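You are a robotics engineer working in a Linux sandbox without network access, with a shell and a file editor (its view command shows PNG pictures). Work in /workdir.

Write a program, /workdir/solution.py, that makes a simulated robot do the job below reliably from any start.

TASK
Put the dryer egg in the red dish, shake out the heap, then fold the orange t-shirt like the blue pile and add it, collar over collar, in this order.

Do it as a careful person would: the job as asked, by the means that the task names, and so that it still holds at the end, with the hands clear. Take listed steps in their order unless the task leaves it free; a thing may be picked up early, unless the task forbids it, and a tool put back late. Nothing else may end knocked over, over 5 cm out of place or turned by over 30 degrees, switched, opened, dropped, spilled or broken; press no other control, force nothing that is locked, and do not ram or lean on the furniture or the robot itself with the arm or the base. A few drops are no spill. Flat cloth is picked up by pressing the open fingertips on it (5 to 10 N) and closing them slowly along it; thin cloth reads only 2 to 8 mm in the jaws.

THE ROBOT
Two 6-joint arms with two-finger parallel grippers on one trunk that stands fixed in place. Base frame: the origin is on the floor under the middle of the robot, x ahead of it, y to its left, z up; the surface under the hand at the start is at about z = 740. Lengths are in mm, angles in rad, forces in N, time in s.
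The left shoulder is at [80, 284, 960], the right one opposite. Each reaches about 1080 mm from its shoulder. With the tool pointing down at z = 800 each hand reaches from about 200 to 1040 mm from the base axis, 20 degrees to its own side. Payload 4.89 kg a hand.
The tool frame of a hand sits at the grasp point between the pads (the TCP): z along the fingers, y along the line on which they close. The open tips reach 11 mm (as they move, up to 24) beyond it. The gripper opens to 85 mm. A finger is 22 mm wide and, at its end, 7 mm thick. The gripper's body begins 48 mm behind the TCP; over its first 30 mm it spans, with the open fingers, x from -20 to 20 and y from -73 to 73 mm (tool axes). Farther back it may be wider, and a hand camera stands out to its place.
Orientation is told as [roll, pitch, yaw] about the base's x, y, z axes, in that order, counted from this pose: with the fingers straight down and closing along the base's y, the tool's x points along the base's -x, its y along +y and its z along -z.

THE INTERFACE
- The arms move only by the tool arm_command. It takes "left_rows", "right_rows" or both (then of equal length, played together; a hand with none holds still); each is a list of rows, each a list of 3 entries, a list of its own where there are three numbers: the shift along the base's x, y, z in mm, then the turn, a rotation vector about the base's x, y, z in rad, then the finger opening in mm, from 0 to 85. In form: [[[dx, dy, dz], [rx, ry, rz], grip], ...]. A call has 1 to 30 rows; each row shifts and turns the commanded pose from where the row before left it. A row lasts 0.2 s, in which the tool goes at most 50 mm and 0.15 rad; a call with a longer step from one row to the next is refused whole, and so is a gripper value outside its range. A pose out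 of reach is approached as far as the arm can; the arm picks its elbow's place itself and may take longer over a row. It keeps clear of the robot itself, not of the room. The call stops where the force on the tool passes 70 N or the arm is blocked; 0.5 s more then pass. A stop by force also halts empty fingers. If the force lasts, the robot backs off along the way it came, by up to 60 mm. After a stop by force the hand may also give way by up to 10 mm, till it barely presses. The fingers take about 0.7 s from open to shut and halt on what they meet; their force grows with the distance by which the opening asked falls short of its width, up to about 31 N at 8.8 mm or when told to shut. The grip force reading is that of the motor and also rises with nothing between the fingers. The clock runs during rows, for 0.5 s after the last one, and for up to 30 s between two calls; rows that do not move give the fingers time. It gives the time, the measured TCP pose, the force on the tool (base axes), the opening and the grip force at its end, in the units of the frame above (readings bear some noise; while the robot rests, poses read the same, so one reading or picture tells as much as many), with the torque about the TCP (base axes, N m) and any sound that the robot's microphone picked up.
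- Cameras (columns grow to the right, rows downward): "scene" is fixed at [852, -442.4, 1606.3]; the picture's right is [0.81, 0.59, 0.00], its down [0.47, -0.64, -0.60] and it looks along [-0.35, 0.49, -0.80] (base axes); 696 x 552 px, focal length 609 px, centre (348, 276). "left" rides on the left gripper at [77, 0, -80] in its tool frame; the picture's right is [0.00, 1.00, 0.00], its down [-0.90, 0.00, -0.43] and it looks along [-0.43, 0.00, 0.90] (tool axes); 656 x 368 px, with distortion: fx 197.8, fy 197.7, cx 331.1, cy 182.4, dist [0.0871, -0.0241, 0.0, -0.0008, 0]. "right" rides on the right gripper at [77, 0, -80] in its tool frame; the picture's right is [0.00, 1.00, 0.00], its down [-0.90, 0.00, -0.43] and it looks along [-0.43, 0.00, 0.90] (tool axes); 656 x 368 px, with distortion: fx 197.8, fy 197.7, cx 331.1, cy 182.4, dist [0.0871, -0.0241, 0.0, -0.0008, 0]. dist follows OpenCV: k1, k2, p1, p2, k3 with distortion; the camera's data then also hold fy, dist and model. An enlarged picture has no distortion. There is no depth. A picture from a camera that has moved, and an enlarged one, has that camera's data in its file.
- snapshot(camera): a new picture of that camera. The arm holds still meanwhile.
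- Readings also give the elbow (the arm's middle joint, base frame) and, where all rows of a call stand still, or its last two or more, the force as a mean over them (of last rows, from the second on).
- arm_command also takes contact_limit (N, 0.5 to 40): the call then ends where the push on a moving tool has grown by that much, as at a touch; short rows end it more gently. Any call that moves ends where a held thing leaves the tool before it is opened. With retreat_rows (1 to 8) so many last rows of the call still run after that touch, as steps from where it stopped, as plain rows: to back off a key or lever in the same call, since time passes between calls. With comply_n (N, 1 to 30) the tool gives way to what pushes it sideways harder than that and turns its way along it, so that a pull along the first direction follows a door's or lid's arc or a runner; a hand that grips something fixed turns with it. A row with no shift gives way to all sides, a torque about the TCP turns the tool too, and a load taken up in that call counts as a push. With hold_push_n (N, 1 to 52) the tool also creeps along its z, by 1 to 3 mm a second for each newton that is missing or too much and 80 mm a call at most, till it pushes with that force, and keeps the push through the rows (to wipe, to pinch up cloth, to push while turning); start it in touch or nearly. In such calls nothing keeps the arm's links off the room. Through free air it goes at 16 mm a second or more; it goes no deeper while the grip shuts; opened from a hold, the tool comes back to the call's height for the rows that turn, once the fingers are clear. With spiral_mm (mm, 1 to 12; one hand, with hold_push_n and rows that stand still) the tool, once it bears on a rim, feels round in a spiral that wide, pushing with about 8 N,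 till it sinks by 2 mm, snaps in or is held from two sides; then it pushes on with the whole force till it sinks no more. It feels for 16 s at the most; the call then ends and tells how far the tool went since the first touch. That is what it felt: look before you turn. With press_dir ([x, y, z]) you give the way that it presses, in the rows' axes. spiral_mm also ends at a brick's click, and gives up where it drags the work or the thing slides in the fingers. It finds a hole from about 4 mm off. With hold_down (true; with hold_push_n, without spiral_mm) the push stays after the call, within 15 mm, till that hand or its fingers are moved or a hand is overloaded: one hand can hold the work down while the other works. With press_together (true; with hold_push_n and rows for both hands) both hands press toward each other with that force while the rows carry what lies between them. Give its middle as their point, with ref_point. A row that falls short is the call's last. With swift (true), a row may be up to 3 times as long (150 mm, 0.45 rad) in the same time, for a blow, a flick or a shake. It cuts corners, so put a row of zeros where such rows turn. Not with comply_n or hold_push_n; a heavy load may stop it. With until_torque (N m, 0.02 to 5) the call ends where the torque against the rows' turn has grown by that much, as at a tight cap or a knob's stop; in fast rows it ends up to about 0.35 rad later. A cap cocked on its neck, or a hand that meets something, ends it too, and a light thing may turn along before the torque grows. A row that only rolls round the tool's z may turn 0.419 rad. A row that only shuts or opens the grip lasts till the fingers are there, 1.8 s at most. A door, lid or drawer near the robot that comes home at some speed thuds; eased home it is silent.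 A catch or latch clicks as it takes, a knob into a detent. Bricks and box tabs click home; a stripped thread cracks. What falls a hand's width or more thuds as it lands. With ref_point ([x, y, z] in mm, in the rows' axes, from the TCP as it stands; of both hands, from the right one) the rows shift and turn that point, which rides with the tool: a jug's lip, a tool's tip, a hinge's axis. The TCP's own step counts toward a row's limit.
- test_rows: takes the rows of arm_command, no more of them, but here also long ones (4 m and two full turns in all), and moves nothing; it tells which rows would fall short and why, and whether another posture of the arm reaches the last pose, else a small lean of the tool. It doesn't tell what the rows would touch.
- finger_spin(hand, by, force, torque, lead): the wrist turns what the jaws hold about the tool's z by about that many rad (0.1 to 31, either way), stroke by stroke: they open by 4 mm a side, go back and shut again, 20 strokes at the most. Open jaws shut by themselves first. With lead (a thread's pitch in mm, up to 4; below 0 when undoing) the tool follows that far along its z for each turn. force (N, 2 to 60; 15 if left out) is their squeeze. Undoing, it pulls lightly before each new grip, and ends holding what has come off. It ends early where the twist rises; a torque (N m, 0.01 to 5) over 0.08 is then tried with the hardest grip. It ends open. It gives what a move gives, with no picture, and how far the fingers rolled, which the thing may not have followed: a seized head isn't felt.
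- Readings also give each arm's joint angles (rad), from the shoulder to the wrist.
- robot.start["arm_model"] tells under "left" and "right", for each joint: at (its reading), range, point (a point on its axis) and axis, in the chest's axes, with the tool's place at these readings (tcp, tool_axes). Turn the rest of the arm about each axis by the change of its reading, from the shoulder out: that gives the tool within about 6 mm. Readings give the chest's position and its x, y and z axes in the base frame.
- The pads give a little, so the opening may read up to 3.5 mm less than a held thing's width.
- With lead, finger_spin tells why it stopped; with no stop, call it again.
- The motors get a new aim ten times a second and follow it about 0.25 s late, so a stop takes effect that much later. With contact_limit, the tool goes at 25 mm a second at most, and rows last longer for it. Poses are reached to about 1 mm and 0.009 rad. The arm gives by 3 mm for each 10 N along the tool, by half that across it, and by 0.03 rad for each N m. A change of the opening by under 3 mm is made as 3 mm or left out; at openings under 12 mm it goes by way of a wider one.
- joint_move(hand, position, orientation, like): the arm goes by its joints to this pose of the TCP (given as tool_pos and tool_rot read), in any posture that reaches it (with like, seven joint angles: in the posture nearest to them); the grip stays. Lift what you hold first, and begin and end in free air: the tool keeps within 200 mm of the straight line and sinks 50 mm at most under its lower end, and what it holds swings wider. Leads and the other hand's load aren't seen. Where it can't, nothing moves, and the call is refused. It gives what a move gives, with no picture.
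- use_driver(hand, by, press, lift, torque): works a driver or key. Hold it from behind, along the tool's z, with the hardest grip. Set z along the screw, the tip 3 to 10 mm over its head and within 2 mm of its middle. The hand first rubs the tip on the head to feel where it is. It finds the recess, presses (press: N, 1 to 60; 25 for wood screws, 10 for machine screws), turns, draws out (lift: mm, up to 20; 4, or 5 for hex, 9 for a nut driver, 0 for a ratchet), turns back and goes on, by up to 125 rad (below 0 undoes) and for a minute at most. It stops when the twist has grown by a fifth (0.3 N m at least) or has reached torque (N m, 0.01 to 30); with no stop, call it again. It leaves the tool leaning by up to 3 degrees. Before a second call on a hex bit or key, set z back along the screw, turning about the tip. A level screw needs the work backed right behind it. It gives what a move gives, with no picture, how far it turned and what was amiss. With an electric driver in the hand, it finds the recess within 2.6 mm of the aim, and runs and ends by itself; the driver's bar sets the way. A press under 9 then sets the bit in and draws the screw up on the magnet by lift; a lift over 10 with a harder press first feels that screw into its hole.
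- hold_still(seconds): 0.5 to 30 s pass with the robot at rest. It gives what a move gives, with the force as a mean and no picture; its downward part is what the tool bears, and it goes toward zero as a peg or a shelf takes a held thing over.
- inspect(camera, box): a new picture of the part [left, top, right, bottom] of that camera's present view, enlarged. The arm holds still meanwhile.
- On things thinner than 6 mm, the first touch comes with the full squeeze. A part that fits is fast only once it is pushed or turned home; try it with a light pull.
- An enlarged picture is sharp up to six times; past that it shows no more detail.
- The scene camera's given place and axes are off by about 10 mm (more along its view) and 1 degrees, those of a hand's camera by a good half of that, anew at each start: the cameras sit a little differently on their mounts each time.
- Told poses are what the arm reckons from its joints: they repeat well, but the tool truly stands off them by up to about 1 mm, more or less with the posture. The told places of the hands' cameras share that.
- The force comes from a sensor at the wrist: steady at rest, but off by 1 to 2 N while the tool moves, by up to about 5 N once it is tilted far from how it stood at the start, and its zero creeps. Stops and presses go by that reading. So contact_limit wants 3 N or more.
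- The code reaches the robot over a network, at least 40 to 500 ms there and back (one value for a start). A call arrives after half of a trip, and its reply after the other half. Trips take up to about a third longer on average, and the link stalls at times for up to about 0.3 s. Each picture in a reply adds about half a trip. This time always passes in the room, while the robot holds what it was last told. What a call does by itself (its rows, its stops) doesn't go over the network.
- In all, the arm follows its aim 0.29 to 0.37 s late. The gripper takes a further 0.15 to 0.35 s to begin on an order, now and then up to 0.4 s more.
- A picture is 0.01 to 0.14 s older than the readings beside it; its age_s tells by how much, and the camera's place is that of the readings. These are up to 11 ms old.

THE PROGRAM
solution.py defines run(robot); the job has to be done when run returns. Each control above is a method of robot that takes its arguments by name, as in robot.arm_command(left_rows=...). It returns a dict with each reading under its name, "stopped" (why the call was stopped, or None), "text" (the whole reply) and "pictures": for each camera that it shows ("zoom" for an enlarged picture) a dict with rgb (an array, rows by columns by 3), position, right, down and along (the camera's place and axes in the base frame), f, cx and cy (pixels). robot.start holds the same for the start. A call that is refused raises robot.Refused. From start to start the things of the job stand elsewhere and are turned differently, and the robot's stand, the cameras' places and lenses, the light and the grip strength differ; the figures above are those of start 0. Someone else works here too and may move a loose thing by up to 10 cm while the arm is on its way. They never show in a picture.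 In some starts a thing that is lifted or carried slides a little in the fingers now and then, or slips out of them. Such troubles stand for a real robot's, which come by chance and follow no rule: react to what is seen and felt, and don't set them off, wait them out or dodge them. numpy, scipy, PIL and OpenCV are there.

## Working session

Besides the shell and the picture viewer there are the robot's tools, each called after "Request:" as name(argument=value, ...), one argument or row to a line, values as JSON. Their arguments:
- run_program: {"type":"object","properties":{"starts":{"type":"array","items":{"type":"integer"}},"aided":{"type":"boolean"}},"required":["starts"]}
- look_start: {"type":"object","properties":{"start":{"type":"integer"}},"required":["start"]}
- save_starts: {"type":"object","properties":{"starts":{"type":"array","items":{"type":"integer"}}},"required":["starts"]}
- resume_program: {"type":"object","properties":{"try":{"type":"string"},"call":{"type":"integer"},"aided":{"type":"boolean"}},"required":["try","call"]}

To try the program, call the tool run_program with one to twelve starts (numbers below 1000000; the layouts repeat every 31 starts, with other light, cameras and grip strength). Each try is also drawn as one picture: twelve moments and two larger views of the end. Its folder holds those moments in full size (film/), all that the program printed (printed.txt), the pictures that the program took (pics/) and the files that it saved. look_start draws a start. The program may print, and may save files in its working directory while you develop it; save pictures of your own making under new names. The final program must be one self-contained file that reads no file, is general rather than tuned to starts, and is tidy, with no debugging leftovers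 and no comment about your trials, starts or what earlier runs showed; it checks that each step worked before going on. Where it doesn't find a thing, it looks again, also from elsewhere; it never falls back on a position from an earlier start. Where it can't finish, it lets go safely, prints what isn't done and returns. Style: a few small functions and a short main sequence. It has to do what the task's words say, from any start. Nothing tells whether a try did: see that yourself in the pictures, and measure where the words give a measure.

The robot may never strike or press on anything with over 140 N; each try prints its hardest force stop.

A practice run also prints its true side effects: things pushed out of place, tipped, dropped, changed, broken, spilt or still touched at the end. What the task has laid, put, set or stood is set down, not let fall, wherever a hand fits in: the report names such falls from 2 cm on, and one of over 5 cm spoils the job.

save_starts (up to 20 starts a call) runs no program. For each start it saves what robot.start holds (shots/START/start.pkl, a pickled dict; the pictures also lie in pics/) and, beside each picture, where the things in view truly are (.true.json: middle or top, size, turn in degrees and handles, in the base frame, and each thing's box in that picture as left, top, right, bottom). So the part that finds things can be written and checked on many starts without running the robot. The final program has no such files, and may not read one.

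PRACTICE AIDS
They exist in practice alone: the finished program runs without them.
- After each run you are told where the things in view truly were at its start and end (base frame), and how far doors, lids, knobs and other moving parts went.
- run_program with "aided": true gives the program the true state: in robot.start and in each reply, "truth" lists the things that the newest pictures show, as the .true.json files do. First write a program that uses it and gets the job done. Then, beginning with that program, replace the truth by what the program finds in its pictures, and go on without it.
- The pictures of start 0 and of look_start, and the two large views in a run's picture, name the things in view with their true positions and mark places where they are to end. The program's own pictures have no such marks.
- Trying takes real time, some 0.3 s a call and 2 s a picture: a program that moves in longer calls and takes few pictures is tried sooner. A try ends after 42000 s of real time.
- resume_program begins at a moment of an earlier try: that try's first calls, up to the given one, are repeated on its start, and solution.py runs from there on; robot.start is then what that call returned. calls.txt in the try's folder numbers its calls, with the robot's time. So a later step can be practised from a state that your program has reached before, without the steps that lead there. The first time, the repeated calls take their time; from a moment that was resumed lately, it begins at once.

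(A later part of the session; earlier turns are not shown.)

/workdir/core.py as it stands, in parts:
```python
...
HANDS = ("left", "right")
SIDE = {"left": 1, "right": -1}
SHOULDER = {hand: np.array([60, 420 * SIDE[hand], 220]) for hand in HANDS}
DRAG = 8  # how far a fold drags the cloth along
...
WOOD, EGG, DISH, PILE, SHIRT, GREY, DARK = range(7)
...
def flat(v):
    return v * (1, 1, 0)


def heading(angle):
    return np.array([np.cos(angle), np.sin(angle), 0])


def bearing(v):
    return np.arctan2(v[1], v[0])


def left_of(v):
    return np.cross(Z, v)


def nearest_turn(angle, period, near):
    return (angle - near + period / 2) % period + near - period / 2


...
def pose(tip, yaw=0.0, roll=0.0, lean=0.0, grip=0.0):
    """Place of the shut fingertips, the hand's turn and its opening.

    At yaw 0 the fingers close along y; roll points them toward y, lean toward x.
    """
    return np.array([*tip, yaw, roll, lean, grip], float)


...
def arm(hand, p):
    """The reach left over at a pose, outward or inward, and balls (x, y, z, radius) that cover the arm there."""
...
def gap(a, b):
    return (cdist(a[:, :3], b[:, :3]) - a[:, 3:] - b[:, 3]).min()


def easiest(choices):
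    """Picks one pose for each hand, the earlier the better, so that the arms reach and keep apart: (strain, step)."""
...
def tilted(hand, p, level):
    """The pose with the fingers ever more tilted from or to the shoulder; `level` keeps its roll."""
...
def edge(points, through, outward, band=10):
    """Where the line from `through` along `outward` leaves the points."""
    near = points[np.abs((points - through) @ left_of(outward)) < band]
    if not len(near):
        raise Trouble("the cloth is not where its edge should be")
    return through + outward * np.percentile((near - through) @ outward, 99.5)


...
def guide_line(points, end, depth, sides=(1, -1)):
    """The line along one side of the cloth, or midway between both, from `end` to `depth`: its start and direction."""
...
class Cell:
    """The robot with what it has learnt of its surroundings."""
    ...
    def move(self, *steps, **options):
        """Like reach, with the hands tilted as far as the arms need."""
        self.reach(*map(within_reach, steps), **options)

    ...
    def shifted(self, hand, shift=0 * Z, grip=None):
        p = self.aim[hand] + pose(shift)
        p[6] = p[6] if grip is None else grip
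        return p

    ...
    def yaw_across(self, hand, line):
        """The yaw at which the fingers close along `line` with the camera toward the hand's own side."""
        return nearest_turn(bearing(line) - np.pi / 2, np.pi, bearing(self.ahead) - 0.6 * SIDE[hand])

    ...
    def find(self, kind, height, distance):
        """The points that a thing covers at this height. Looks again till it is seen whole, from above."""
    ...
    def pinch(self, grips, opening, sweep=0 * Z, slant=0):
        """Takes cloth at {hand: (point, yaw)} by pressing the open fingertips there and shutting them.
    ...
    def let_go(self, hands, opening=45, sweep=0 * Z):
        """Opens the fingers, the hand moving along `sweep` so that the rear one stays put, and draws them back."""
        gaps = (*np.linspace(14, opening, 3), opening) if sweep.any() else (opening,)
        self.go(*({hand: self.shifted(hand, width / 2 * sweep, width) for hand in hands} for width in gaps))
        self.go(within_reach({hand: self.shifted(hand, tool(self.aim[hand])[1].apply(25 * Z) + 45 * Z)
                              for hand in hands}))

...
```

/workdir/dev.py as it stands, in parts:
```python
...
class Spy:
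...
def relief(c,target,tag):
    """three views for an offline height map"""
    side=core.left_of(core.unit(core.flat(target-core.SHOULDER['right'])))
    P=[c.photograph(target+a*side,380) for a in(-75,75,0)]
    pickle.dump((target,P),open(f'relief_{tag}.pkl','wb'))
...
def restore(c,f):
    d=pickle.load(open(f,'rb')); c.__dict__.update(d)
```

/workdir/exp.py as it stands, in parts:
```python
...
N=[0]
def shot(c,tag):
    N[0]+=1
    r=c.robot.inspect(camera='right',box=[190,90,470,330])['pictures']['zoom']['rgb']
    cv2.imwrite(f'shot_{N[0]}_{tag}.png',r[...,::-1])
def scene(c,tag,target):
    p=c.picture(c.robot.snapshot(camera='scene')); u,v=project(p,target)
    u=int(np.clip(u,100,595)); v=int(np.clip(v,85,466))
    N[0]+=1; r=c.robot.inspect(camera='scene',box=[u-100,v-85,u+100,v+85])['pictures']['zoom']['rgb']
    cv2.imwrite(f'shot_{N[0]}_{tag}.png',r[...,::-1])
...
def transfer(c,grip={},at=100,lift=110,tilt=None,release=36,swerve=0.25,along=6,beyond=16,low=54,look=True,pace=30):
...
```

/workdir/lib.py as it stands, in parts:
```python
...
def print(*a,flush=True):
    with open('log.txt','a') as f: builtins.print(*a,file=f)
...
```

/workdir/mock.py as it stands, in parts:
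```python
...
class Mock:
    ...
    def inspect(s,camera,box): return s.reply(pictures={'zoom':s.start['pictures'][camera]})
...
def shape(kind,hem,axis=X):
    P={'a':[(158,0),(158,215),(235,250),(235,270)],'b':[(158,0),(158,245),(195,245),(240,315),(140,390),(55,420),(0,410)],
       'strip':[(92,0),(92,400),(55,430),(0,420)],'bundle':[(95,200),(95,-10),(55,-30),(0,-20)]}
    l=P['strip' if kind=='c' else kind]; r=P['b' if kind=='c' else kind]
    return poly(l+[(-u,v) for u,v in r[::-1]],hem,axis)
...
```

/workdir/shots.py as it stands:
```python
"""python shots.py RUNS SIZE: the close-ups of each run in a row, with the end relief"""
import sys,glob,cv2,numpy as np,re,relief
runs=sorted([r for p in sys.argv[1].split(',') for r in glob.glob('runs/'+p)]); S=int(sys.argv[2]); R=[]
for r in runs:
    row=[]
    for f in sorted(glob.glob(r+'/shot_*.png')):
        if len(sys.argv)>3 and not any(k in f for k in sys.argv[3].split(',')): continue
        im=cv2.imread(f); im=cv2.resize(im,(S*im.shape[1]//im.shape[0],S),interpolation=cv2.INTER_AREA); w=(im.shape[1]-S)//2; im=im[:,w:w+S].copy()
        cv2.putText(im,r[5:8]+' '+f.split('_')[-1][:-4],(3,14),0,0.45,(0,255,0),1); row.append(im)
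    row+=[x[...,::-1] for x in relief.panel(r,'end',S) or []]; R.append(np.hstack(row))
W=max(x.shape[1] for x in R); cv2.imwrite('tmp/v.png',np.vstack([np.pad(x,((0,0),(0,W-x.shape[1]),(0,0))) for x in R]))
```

View /workdir/tmp/v.png

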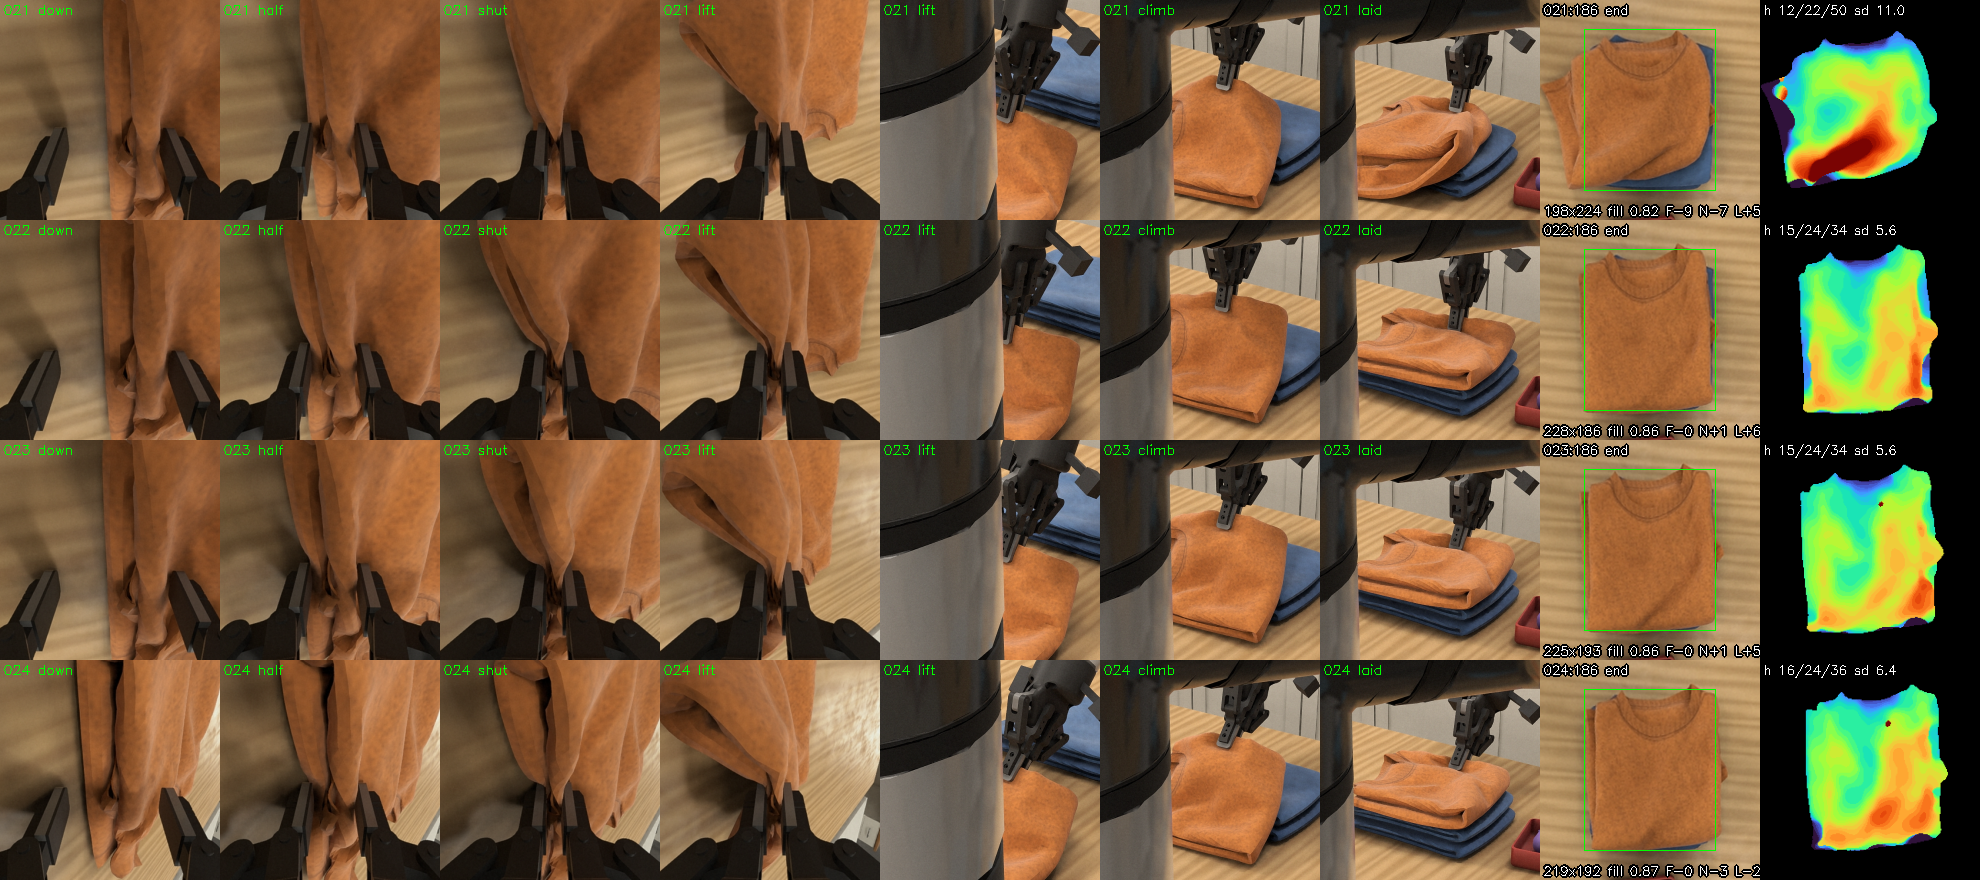

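```bash
cd /workdir && python - <<'E'
import cv2,numpy as np,pickle,glob
a=cv2.imread(glob.glob('runs/022_start186/shot_1*')[0]); b=cv2.imread(glob.glob('runs/024_start186/shot_1*')[0])
t,P=pickle.load(open('runs/022_start186/relief_end.pkl','rb'))
def crop(im):
    h,w=im.shape[:2]; return im[h//2-h//3:h//2+h//3,w//2-h//3:w//2+h//3]
L=[a,b,crop(P[0]['rgb'][...,::-1])]
o,st,rgb=pickle.load(open(sorted(glob.glob('runs/020_start186/top_*fold_in_half_4.pkl'))[0],'rb')); L.append(rgb[120:440,120:440,::-1])
cv2.imwrite('tmp/v.png',np.hstack([cv2.resize(x,(460*x.shape[1]//x.shape[0],460),interpolation=cv2.INTER_CUBIC) for x in L]))
E
for n in 21 22 23 24; do echo == $n; grep -v "photograph\|travel\|shirt {" runs/0${n}_start186/log.txt | sed -E 's/^[0-9]+ //' | cut -c1-120 | sed -n '2,7p'; done
```

```text
== 21
[257.1|20]  R[704  -9 768] r[0.1, 0.01, -0.15] w60.7 F[-0.7 -0.2  2.4] 
[259.8|53]  R[704  -2 772] r[0.11, 0.0, -0.15] w28.4 F[-0.2  0.3  2.7] 
[262.4|93]  R[706   4 774] r[0.1, 0.0, -0.14] w7.3 F[-0.1 -1.9  4.5] 
[264.5|125]  R[734 -55 838] r[0.4, 0.0, -0.09] w6.3 F[ 0.1  0.2 -1.7] 
[267.8|165]  R[ 795 -240  873] r[0.4, 0.01, 0.04] w6.3 F[-0.5 -0.4 -1.6] 
[270.6|199]  R[ 788 -366  817] r[0.4, 0.0, 0.04] w6.3 F[-0.3  1.  -1.1] 
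== 22
[257.1|20]  R[703 -10 766] r[0.25, 0.0, -0.15] w70.3 F[-0.4  0.2  1.2] 
[259.8|59]  R[706   6 770] r[0.25, 0.0, -0.16] w30.4 F[-1.  -1.7  3.7] 
[262.4|106]  R[708  18 772] r[0.25, 0.0, -0.15] w9.2 F[-0.8 -3.6 10.8] 
[264.6|142]  R[733 -36 839] r[0.25, 0.0, -0.09] w7.9 F[ 0.4 -0.1 -1. ] 
[267.9|195]  R[ 794 -236  874] r[0.25, 0.0, 0.04] w7.9 F[-0.9 -0.6 -1.4] 
[270.5|247]  R[ 788 -357  820] r[0.26, 0.0, 0.04] w8.2 F[0.4 1.5 1.9] 
== 23
[258.8|25]  R[704  -9 762] r[0.16, 0.0, -0.15] w71.0 F[-0.3 -0.7  2.5] 
[261.4|64]  R[706   4 770] r[0.42, 0.0, -0.15] w30.4 F[-0.2 -1.  -0.7] 
[264.0|104]  R[708  12 769] r[0.56, -0.0, -0.15] w8.2 F[-0.7 -1.5  5.8] 
[266.1|140]  R[733 -42 836] r[0.55, 0.01, -0.09] w7.9 F[ 0.4  0.4 -1.9] 
[269.4|188]  R[ 793 -243  871] r[0.55, 0.01, 0.04] w7.9 F[ 0.1  0.7 -2. ] 
[272.0|236]  R[ 788 -364  816] r[0.56, 0.01, 0.04] w8.2 F[0.1 2.5 0.6] 
== 24
[257.7|13]  R[702 -17 779] r[0.8, 0.0, -0.15] w60.1 F[-0.1  1.4  0.3] 
[260.4|33]  R[704  -2 771] r[0.8, 0.0, -0.15] w28.1 F[ 0.8  0.5 -1.3] 
[263.6|78]  R[706   6 765] r[0.81, 0.0, -0.15] w8.9 F[-1.  -0.1  3.1] 
[265.7|112]  R[732 -48 832] r[0.8, 0.0, -0.09] w7.9 F[ 0.1  1.3 -2.8] 
[269.1|161]  R[ 794 -248  867] r[0.8, 0.0, 0.04] w7.9 F[ 0.4  1.6 -2.2] 
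[271.9|211]  R[ 789 -379  812] r[0.8, 0.0, 0.04] w8.2 F[ 0.4  2.5 -0.9] 
```

View /workdir/tmp/v.png

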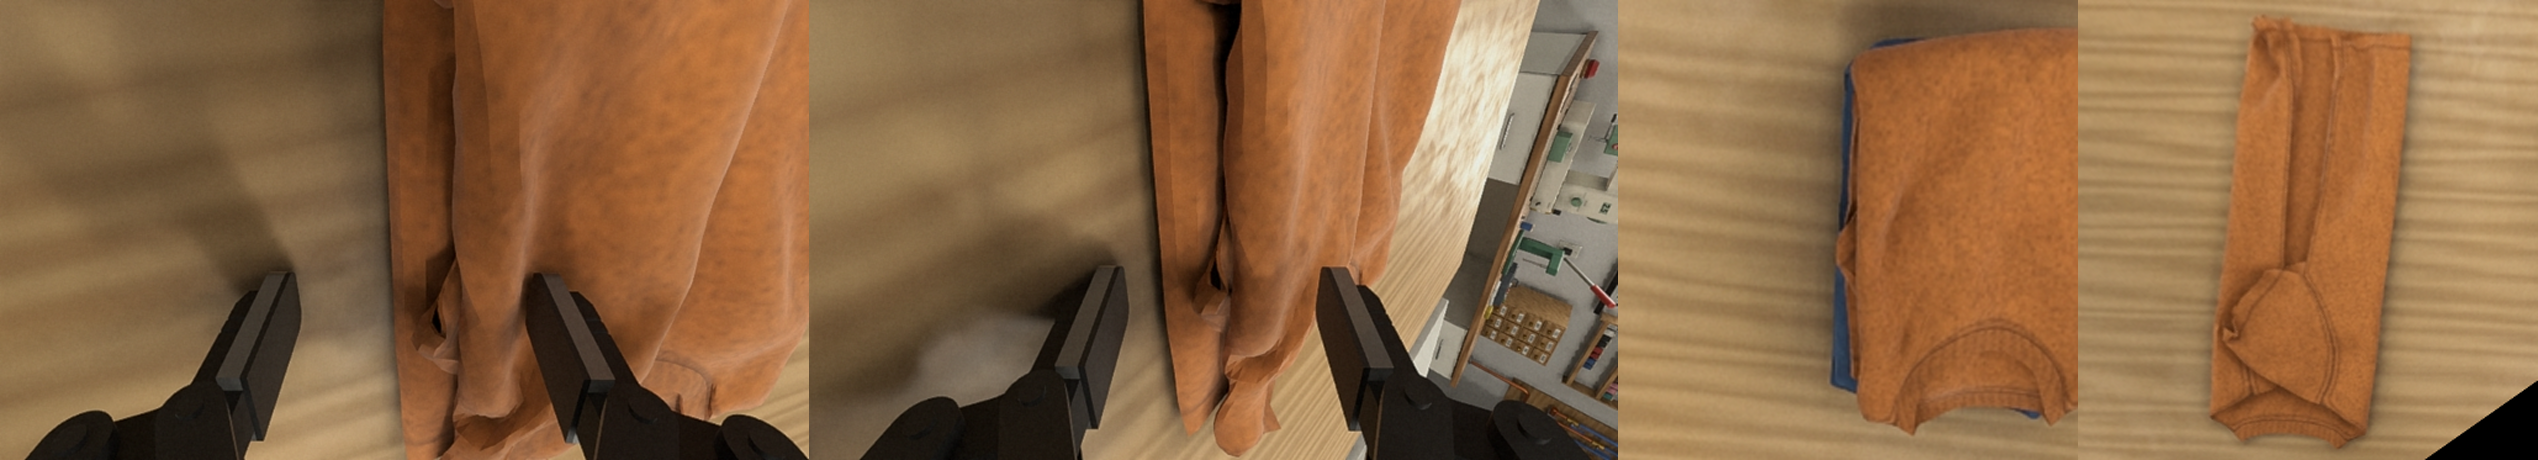

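```bash
cd /workdir && python relief.py '020_*' bundle 245 8 >/dev/null
```

```text
(no output)
```

View /workdir/tmp/v.png

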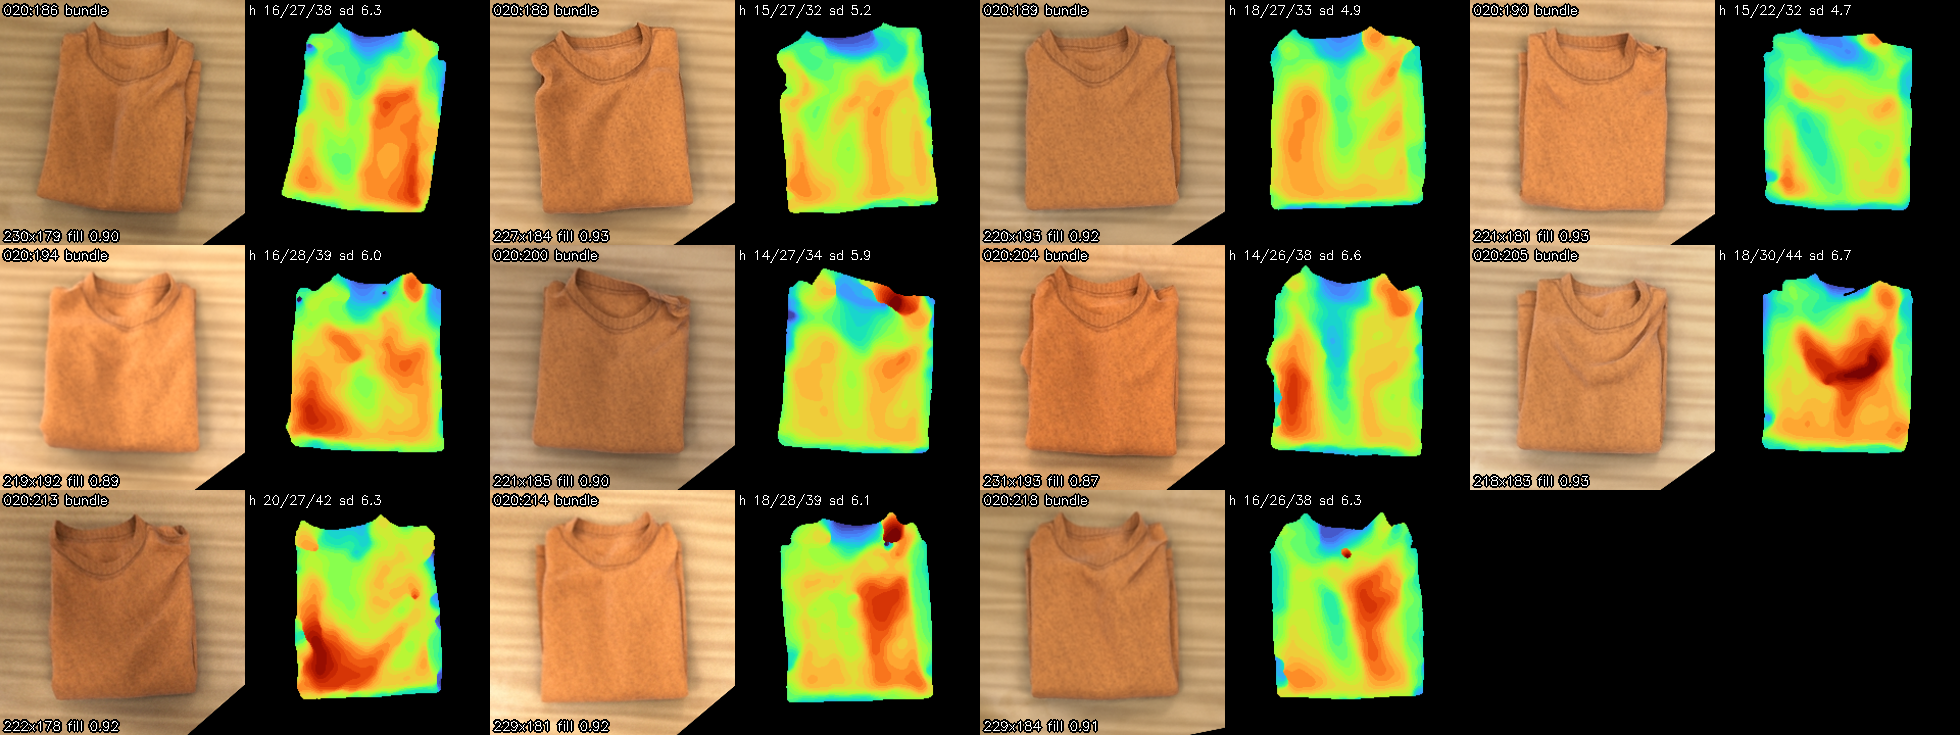

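```bash
cd /workdir && cat > tmp/slide.py <<'E'
import sys,pickle,glob; sys.path.insert(0,'/workdir')
from core import *
np.set_printoptions(precision=2,suppress=True)
seen={}
for f in sorted(glob.glob('runs/0*/cell_strip.pkl')):
    S=int(f.split('start')[1].split('/')[0]); d=pickle.load(open(f,'rb')); seen[S%31]=d
for k,d in sorted(seen.items()):
    o,ah,le=d['origin'],d['ahead'],d['left']; pile=flat(d['places'][PILE]); out=[]
    for slide in(0,40,80,120,150):
        yaw={h:nearest_turn(bearing(-ah)-np.pi/2,np.pi,bearing(ah)-0.6*SIDE[h]) for h in HANDS}
        st={h:pose(o+(452-slide-16)*ah+SIDE[h]*76*le+16*Z,yaw[h],0.7*left_of(heading(yaw[h]))@-ah) for h in HANDS}
        s,r=easiest({h:tilted(h,p,False) for h,p in st.items()})
        ex=[np.linalg.norm((r[h]-st[h])[4:6])*np.sign(abs(r[h][4])-0.69) for h in HANDS]
        out.append(f"{slide}:[{ex[0]:+.1f} {ex[1]:+.1f} sp{min(arm(h,r[h])[0] for h in HANDS):.0f} g{gap(*(arm(h,r[h])[1] for h in HANDS)):.0f}]")
    hem=o+452*ah; stretch=max(np.linalg.norm(flat(hem+SIDE[h]*80*le-SHOULDER[h])) for h in HANDS)
    print(k,o[:2].round(),f'pile {(pile-o)@ah:.0f},{(pile-o)@le:.0f} st{stretch:.0f}',*out)
E
python tmp/slide.py
```

```text
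0 [501.  53.] pile 288,-343 st976 0:[-0.8 -0.9 sp26 g127] 40:[-0.6 -0.8 sp20 g125] 80:[-0.5 -0.6 sp24 g116] 120:[-0.4 -0.5 sp34 g108] 150:[-0.3 -0.4 sp33 g100]
1 [388. 107.] pile 294,-659 st1059 0:[+0.0 -1.0 sp-42 g97] 40:[+0.0 -1.0 sp-2 g97] 80:[+0.0 -1.0 sp38 g97] 120:[+0.0 -0.8 sp29 g90] 150:[+0.0 -0.7 sp32 g87]
2 [351.   3.] pile 308,-388 st819 0:[-0.3 -0.3 sp22 g94] 40:[-0.2 -0.2 sp31 g84] 80:[-0.1 -0.1 sp40 g74] 120:[+0.0 +0.0 sp50 g62] 150:[+0.0 +0.0 sp78 g62]
3 [ 251. -111.] pile 292,-668 st785 0:[-0.2 +0.0 sp42 g78] 40:[+0.0 +0.0 sp20 g62] 80:[+0.0 +0.0 sp55 g62] 120:[+0.0 +0.0 sp89 g62] 150:[+0.0 +0.0 sp114 g62]
4 [201. -56.] pile 316,-668 st714 0:[+0.0 +0.0 sp54 g62] 40:[+0.0 +0.0 sp90 g62] 80:[+0.0 +0.0 sp125 g62] 120:[+0.0 +0.0 sp159 g62] 150:[+0.0 +0.0 sp185 g62]
6 [502.  37.] pile 313,-349 st970 0:[-0.8 -0.9 sp29 g127] 40:[-0.7 -0.8 sp41 g126] 80:[-0.5 -0.6 sp24 g116] 120:[-0.4 -0.5 sp34 g108] 150:[-0.3 -0.4 sp34 g100]
7 [352. 149.] pile 286,-343 st890 0:[-0.2 -0.5 sp20 g105] 40:[+0.0 -0.4 sp20 g95] 80:[+0.0 -0.3 sp33 g87] 120:[+0.0 -0.2 sp39 g79] 150:[+0.0 -0.1 sp36 g70]
8 [501.  62.] pile 317,-356 st979 0:[-0.8 -0.9 sp23 g127] 40:[-0.6 -0.8 sp22 g125] 80:[-0.5 -0.6 sp22 g116] 120:[-0.4 -0.5 sp31 g108] 150:[-0.3 -0.4 sp30 g100]
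9 [451.   0.] pile 294,-405 st910 0:[-0.7 -0.7 sp39 g125] 40:[-0.5 -0.5 sp22 g111] 80:[-0.4 -0.4 sp32 g103] 120:[-0.3 -0.3 sp41 g94] 150:[-0.2 -0.2 sp40 g84]
10 [401.  67.] pile 316,-351 st891 0:[-0.4 -0.6 sp25 g114] 40:[-0.3 -0.4 sp19 g99] 80:[-0.2 -0.3 sp27 g90] 120:[+0.0 -0.2 sp28 g77] 150:[+0.0 -0.1 sp33 g69]
11 [352.  48.] pile 307,-354 st840 0:[-0.3 -0.4 sp33 g100] 40:[-0.1 -0.3 sp20 g87] 80:[+0.0 -0.1 sp21 g69] 120:[+0.0 +0.0 sp30 g62] 150:[+0.0 +0.0 sp57 g62]
13 [403. 129.] pile 302,-352 st923 0:[-0.4 -0.7 sp37 g121] 40:[-0.2 -0.6 sp20 g112] 80:[-0.1 -0.4 sp27 g96] 120:[+0.0 -0.3 sp33 g86] 150:[+0.0 -0.2 sp31 g78]
14 [302.  28.] pile 302,-348 st784 0:[-0.1 -0.2 sp22 g80] 40:[+0.0 -0.1 sp33 g69] 80:[+0.0 +0.0 sp49 g62] 120:[+0.0 +0.0 sp86 g62] 150:[+0.0 +0.0 sp113 g62]
16 [502.  22.] pile 318,-343 st964 0:[-0.8 -0.9 sp25 g127] 40:[-0.7 -0.7 sp24 g125] 80:[-0.5 -0.6 sp20 g116] 120:[-0.4 -0.5 sp30 g108] 150:[-0.3 -0.4 sp30 g99]
18 [251.   1.] pile 321,-370 st728 0:[+0.0 +0.0 sp32 g62] 40:[+0.0 +0.0 sp69 g62] 80:[+0.0 +0.0 sp106 g62] 120:[+0.0 +0.0 sp143 g62] 150:[+0.0 +0.0 sp170 g62]
19 [353.  12.] pile 305,-351 st822 0:[-0.3 -0.3 sp20 g94] 40:[-0.2 -0.2 sp29 g84] 80:[-0.1 -0.1 sp38 g74] 120:[+0.0 +0.0 sp47 g62] 150:[+0.0 +0.0 sp75 g62]
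22 [302.  56.] pile 311,-371 st797 0:[-0.1 -0.2 sp21 g80] 40:[+0.0 -0.1 sp30 g69] 80:[+0.0 +0.0 sp38 g62] 120:[+0.0 +0.0 sp74 g62] 150:[+0.0 +0.0 sp100 g62]
24 [351.   0.] pile 308,-481 st818 0:[-0.3 -0.3 sp23 g94] 40:[-0.2 -0.2 sp32 g84] 80:[-0.1 -0.1 sp41 g74] 120:[+0.0 +0.0 sp51 g62] 150:[+0.0 +0.0 sp79 g62]
25 [502.   0.] pile 296,-417 st956 0:[-0.9 -0.9 sp43 g127] 40:[-0.7 -0.7 sp31 g125] 80:[-0.6 -0.6 sp42 g120] 120:[-0.4 -0.4 sp23 g103] 150:[-0.3 -0.3 sp23 g94]
26 [302.  54.] pile 321,-372 st798 0:[-0.1 -0.2 sp20 g80] 40:[+0.0 -0.1 sp28 g69] 80:[+0.0 +0.0 sp37 g62] 120:[+0.0 +0.0 sp73 g62] 150:[+0.0 +0.0 sp99 g62]
27 [502. 130.] pile 308,-342 st1011 0:[-0.7 -1.0 sp15 g127] 40:[-0.6 -0.9 sp30 g126] 80:[-0.4 -0.8 sp20 g124] 120:[-0.3 -0.6 sp28 g113] 150:[-0.2 -0.5 sp27 g104]
28 [351.  65.] pile 309,-352 st845 0:[-0.3 -0.4 sp30 g100] 40:[-0.1 -0.3 sp25 g87] 80:[+0.0 -0.2 sp37 g77] 120:[+0.0 +0.0 sp25 g62] 150:[+0.0 +0.0 sp52 g62]
```

```bash
cd /workdir && python mont.py '020_start187,020_start218' fold_in_half:0,fold_in_half:1 480 480 4 && grep "fold_in_half" runs/020_start218/log.txt | sed -E 's/^[0-9]+ \[[^]]*\] //' | cut -c1-200 | tail -7;  grep "shirt {" runs/020_start187/log.txt | tail -3 | cut -c1-330
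```

```text
pinch<fold<fold_in_half L[364 196 767] r[0.01, -0.0, -0.77] w3.1 F[-6.6  0.4 37.1] R[469  99 768] r[0.0, 0.0, 2.36] w3.5 F[ 1.2 -0.3  8.6] 
fold<fold_in_half L[258  89 775] r[0.0, 0.0, -0.78] w3.1 F[ 0.9 -0.3 -0.6] R[363  -9 775] r[0.01, 0.0, 2.36] w3.5 F[0.1 0.3 0.3] 
fold<fold_in_half L[410 244 958] r[-0.2, 0.0, -0.78] w3.1 F[ 0.7 -0.6 -1.4] R[512 143 956] r[0.2, 0.0, 2.36] w3.5 F[ 0.4 -0.8  0.5] 
fold<fold_in_half L[530 404 776] r[-0.6, -0.0, -0.78] w3.1 F[ 0.5 -0.8 -1.8] R[621 289 782] r[0.01, -0.06, 2.37] w3.5 F[-0.1 -0.8  1.1] 
let_go<fold<fold_in_half L[544 418 776] r[-0.6, -0.0, -0.78] w40.2 F[ 1.1 -0.9 -3.1] R[635 303 782] r[0.01, -0.06, 2.37] w40.2 F[ 0.3 -1.   0.2] 
let_go<fold<fold_in_half L[554 428 842] r[-0.59, -0.0, -0.78] w40.2 F[ 1.6 -0.1 -3.6] R[635 300 852] r[-0.09, -0.08, 2.37] w40.2 F[ 0.3 -0.1 -0.5] 
travel<photograph<find<fold_in_half L[ 331  581 1064] r[0.0, -0.0, -0.8] w40.2 F[ 0.1 -0.5 -0.8] R[ 529  256 1073] r[0.0, -0.1, 0.96] w85.0 F[ 0.2 -0.7 -0.6] 
119    shirt {'centre': [513, 275, 755], 'corners': [[566, 152, 755], [636, 308, 760], [526, 410, 741], [382, 274, 745]], 'top_z': 788.0, 'own_corners': [[533, 373, 747], [574, 316, 748], [564, 166, 746], [499, 347, 749]], 'lies_open': 0.29, 'neck': [595, 367, 744]}
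125    shirt {'centre': [513, 275, 755], 'corners': [[566, 152, 755], [636, 308, 760], [526, 410, 741], [382, 274, 745]], 'top_z': 788.0, 'own_corners': [[533, 373, 747], [574, 316, 748], [564, 166, 746], [499, 347, 749]], 'lies_open': 0.29, 'neck': [595, 367, 744]}
132    shirt {'centre': [513, 275, 755], 'corners': [[566, 152, 755], [636, 308, 760], [526, 410, 741], [382, 274, 745]], 'top_z': 788.0, 'own_corners': [[533, 373, 747], [574, 316, 748], [564, 166, 746], [499, 347, 749]], 'lies_open': 0.29, 'neck': [595, 367, 744]}
```

View /workdir/tmp/v.png

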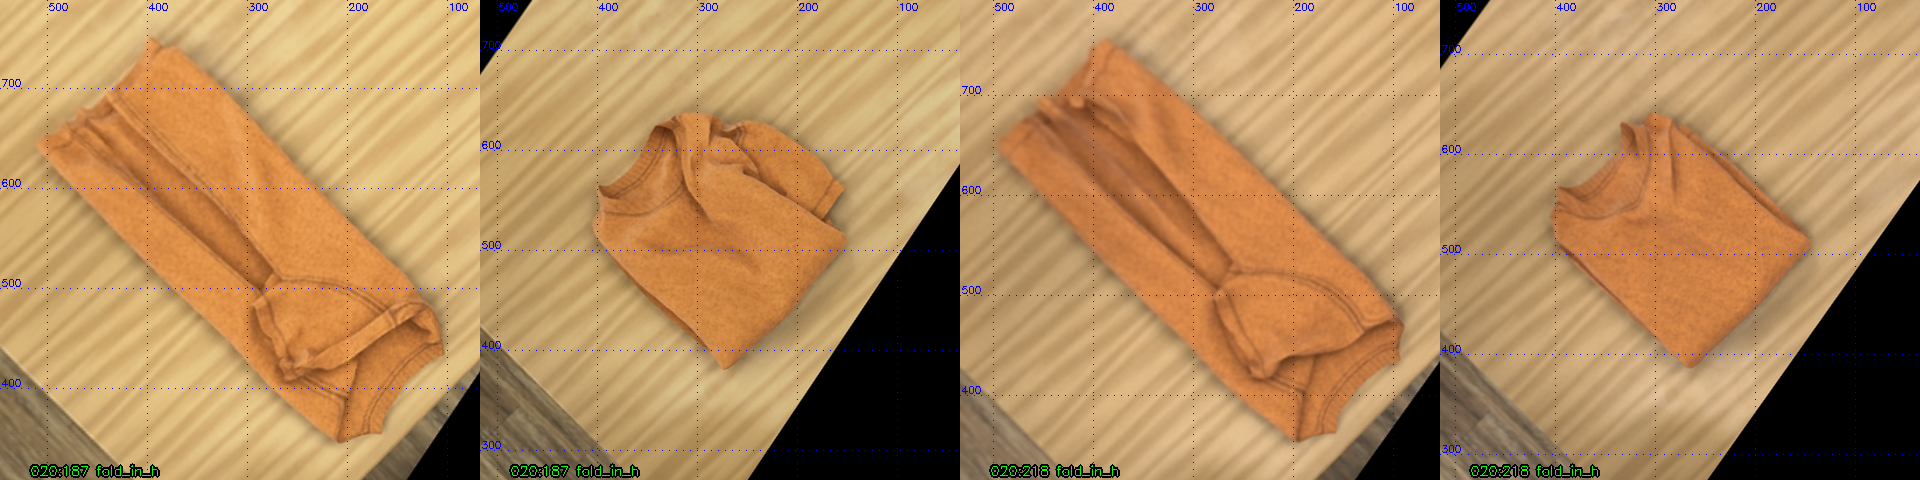

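```bash
cd /workdir && grep KEPT runs/020_start187/log.txt && cat >> exp.py <<'E'
UP=((0.8,0.32),(0.6,0.64))
ARCS=dict(taut=(*UP,(0,.92),(-.6,.63)), g=(*UP,(0,.92),(-.4,.58),(-.75,.28)), low=((.8,.18),(.4,.3),(0,.33),(-.5,.3),(-.8,.2)),
          mid=((.8,.25),(.5,.48),(0,.55),(-.5,.42),(-.8,.22)))
def half(c,arc='taut',opening=48,inset=6,loop=0,drop=16,tilt=0.6,pace=35,looks=(),swift=False,more=14,side=14,limit=800):
    cloth=c.find(SHIRT,6,600); hem,axis=guide_line(cloth,c.ahead,360)
    length,left=np.percentile((hem-cloth)@axis,99.9),left_of(axis); chest=hem-(length-80)*axis
    edges={h:edge(cloth,edge(cloth,chest,SIDE[h]*left,25)-side*SIDE[h]*left,-axis,6) for h in HANDS}
    stretch=max(np.linalg.norm(flat(hem+SIDE[h]*80*left-SHOULDER[h])) for h in HANDS); slide=np.clip(stretch-limit,0,150)
    crease=hem-(length-c.fold_size[0]-more)*axis; c.places[SHIRT]=crease+(c.fold_size[0]/2-slide)*axis; outward=-axis
    yaws={h:c.yaw_across(h,outward) for h in edges}
    c.pinch({h:(p-inset*outward,yaws[h]) for h,p in edges.items()},opening)
    if slide: c.move({h:c.shifted(h,slide*outward+12*Z) for h in edges},pace=30)
    A=ARCS[arc]; steps=[{} for _ in range(len(A)+1)]
    for h,p in edges.items():
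        flap=(p-crease)@outward-inset-DRAG; hinge=flat(p)-(inset+flap-slide)*outward; roll=tilt*left_of(heading(yaws[h]))@outward
        for k,(out,up) in enumerate([(a*flap,b*flap) for a,b in A]+[(loop+opening/2-DRAG-flap,drop)]):
            steps[k][h]=pose(hinge+out*outward+up*Z,yaws[h],roll*np.clip((0.6-out/flap)/1.5,0,1))
    first=0
    for k in (*looks,len(steps)-1):
        if swift and first>0: c.move(*steps[first:k+1],pace=140,swift=True)
        else: c.move(*steps[first:k+1],pace=pace)
        first=k+1
        if k<len(steps)-1:
            N[0]+=1; cv2.imwrite(f'shot_{N[0]}_arc{k}.png',c.robot.inspect(camera='right',box=[150,0,510,368])['pictures']['zoom']['rgb'][...,::-1])
            scene(c,f'arc{k}',(c.aim['left'][:3]+c.aim['right'][:3])/2-50*Z)
    c.let_go(edges,40,-outward)
    dev.relief(c,flat(c.places[SHIRT])+15*Z,'bundle')
E
sed -i "s/row+=\[x\[...,::-1\] for x in relief.panel(r,'end',S) or \[\]\]/row+=[x[...,::-1] for t in('bundle','end') for x in relief.panel(r,t,S) or []]/" shots.py
cat > solution.py <<'E'
import sys,os; sys.path.insert(0,'/workdir')
import dev,exp
from core import *
V={25:(dict(looks=(2,3)),None),
   26:(dict(arc='g'),dict(grip=dict(s0=0.25,s1=0.25),swerve=0.1)),
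   27:(dict(arc='low',looks=(2,3)),None),
   28:(dict(arc='mid'),dict(grip=dict(s0=0.4,s1=0.4),swerve=0.1,tilt=0))}
def run(robot):
    n,S=os.path.basename(os.getcwd()).split('_start'); c=Cell(dev.Spy(robot)); dev.restore(c,f'/workdir/runs/020_start{S}/cell_strip.pkl')
    h,t=V[int(n)]; exp.half(c,**h)
    if t is not None: exp.transfer(c,look=False,**t)
E
python -c "import exp"
```

```text
KEPT flat after call 76
KEPT strip after call 105
```

Request:
resume_program(
  try="020_start187",
  call=105,
)

```text
start 187: the program ran to its end; ended at 221 s after 24 calls; force stops 0; side effects: none; picture: runs/025_start187/film.png
truly, at the start (base frame, mm): dryer egg middle [747.0, -166.0, 761.0], turned -124.0 degrees; egg dish top [891.0, -288.0, 745.0], turned -38.0 degrees; orange t-shirt middle [533.0, 276.0, 771.0], its own corners (two of the hem, then the upper outer ends) [[523.0, 244.0, 748.0], [543.0, 261.0, 741.0], [637.0, 271.0, 741.0], [437.0, 315.0, 742.0]], the middle of its top edge [545.0, 322.0, 742.0], 22% lying open; red dish middle [891.0, -288.0, 755.0], turned -38.0 degrees
truly, at the end (base frame, mm): dryer egg middle [891.0, -286.0, 766.0], turned -92.0 degrees; egg dish top [891.0, -288.0, 745.0], turned -38.0 degrees; orange t-shirt middle [524.0, 277.0, 753.0], its own corners (two of the hem, then the upper outer ends) [[534.0, 376.0, 747.0], [573.0, 320.0, 748.0], [566.0, 173.0, 744.0], [513.0, 361.0, 751.0]], the middle of its top edge [617.0, 366.0, 744.0], 31% lying open
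```

Request:
resume_program(
  try="020_start187",
  call=105,
)

```text
start 187: the program ran to its end; ended at 252 s after 35 calls; force stops 0; side effects: none; picture: runs/026_start187/film.png
truly, at the start (base frame, mm): dryer egg middle [747.0, -166.0, 761.0], turned -124.0 degrees; egg dish top [891.0, -288.0, 745.0], turned -38.0 degrees; orange t-shirt middle [533.0, 276.0, 771.0], its own corners (two of the hem, then the upper outer ends) [[523.0, 244.0, 748.0], [543.0, 261.0, 741.0], [637.0, 271.0, 741.0], [437.0, 315.0, 742.0]], the middle of its top edge [545.0, 322.0, 742.0], 22% lying open; red dish middle [891.0, -288.0, 755.0], turned -38.0 degrees
truly, at the end (base frame, mm): dryer egg middle [891.0, -286.0, 766.0], turned -92.0 degrees; egg dish top [891.0, -288.0, 745.0], turned -38.0 degrees; orange t-shirt middle [1013.0, -114.0, 779.0], its own corners (two of the hem, then the upper outer ends) [[910.0, 8.0, 750.0], [1000.0, -18.0, 767.0], [1057.0, -209.0, 788.0], [907.0, -50.0, 749.0]], the middle of its top edge [1126.0, -79.0, 787.0], 37% lying open; folded blue t-shirt middle [1077.0, -143.0, 771.0], turned -53.0 degrees; red dish middle [891.0, -288.0, 755.0], turned -38.0 degrees; folded blue t-shirt middle [1077.0, -147.0, 750.0], turned -55.0 degrees
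```

Request:
resume_program(
  try="020_start187",
  call=105,
)

```text
start 187: the program ran to its end; ended at 225 s after 24 calls; force stops 0; side effects: none; picture: runs/027_start187/film.png
truly, at the start (base frame, mm): dryer egg middle [747.0, -166.0, 761.0], turned -124.0 degrees; egg dish top [891.0, -288.0, 745.0], turned -38.0 degrees; orange t-shirt middle [533.0, 276.0, 771.0], its own corners (two of the hem, then the upper outer ends) [[523.0, 244.0, 748.0], [543.0, 261.0, 741.0], [637.0, 271.0, 741.0], [437.0, 315.0, 742.0]], the middle of its top edge [545.0, 322.0, 742.0], 22% lying open; red dish middle [891.0, -288.0, 755.0], turned -38.0 degrees
truly, at the end (base frame, mm): dryer egg middle [891.0, -286.0, 766.0], turned -92.0 degrees; egg dish top [891.0, -288.0, 745.0], turned -38.0 degrees; orange t-shirt middle [524.0, 285.0, 754.0], its own corners (two of the hem, then the upper outer ends) [[537.0, 401.0, 750.0], [584.0, 349.0, 748.0], [503.0, 282.0, 747.0], [589.0, 256.0, 754.0]], the middle of its top edge [613.0, 350.0, 758.0], 28% lying open
```

Request:
resume_program(
  try="020_start187",
  call=105,
)

```text
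start 187: the program ran to its end; ended at 255 s after 35 calls; force stops 0; side effects: none; picture: runs/028_start187/film.png
truly, at the start (base frame, mm): dryer egg middle [747.0, -166.0, 761.0], turned -124.0 degrees; egg dish top [891.0, -288.0, 745.0], turned -38.0 degrees; orange t-shirt middle [533.0, 276.0, 771.0], its own corners (two of the hem, then the upper outer ends) [[523.0, 244.0, 748.0], [543.0, 261.0, 741.0], [637.0, 271.0, 741.0], [437.0, 315.0, 742.0]], the middle of its top edge [545.0, 322.0, 742.0], 22% lying open; red dish middle [891.0, -288.0, 755.0], turned -38.0 degrees
truly, at the end (base frame, mm): dryer egg middle [891.0, -286.0, 766.0], turned -92.0 degrees; egg dish top [891.0, -288.0, 745.0], turned -38.0 degrees; orange t-shirt middle [1070.0, -158.0, 795.0], its own corners (two of the hem, then the upper outer ends) [[1063.0, 12.0, 760.0], [1144.0, -117.0, 796.0], [1059.0, -175.0, 795.0], [1129.0, -208.0, 808.0]], the middle of its top edge [1173.0, -140.0, 796.0], 29% lying open; folded blue t-shirt middle [1077.0, -144.0, 771.0], turned -53.0 degrees; red dish middle [891.0, -288.0, 755.0], turned -38.0 degrees; folded blue t-shirt middle [1077.0, -147.0, 750.0], turned -55.0 degrees
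```

```bash
cd /workdir && python shots.py '02[5-8]_*' 300
```

```text
025_start187 bundle h 10/27/36 sd 6.5 235x220 fill 0.86
026_start187 bundle h 12/28/40 sd 7.7 229x221 fill 0.85
026_start187 end h -8/18/42 sd 13.3 200x316 fill 0.70 F-14 N+26 L+60 R+23 +31d
027_start187 bundle h 16/26/36 sd 5.2 215x211 fill 0.88
028_start187 bundle h 18/28/38 sd 6.0 217x215 fill 0.86
028_start187 end h -4/26/36 sd 12.8 200x258 fill 0.74 F-16 N-10 L+28 R+36 -9d
```

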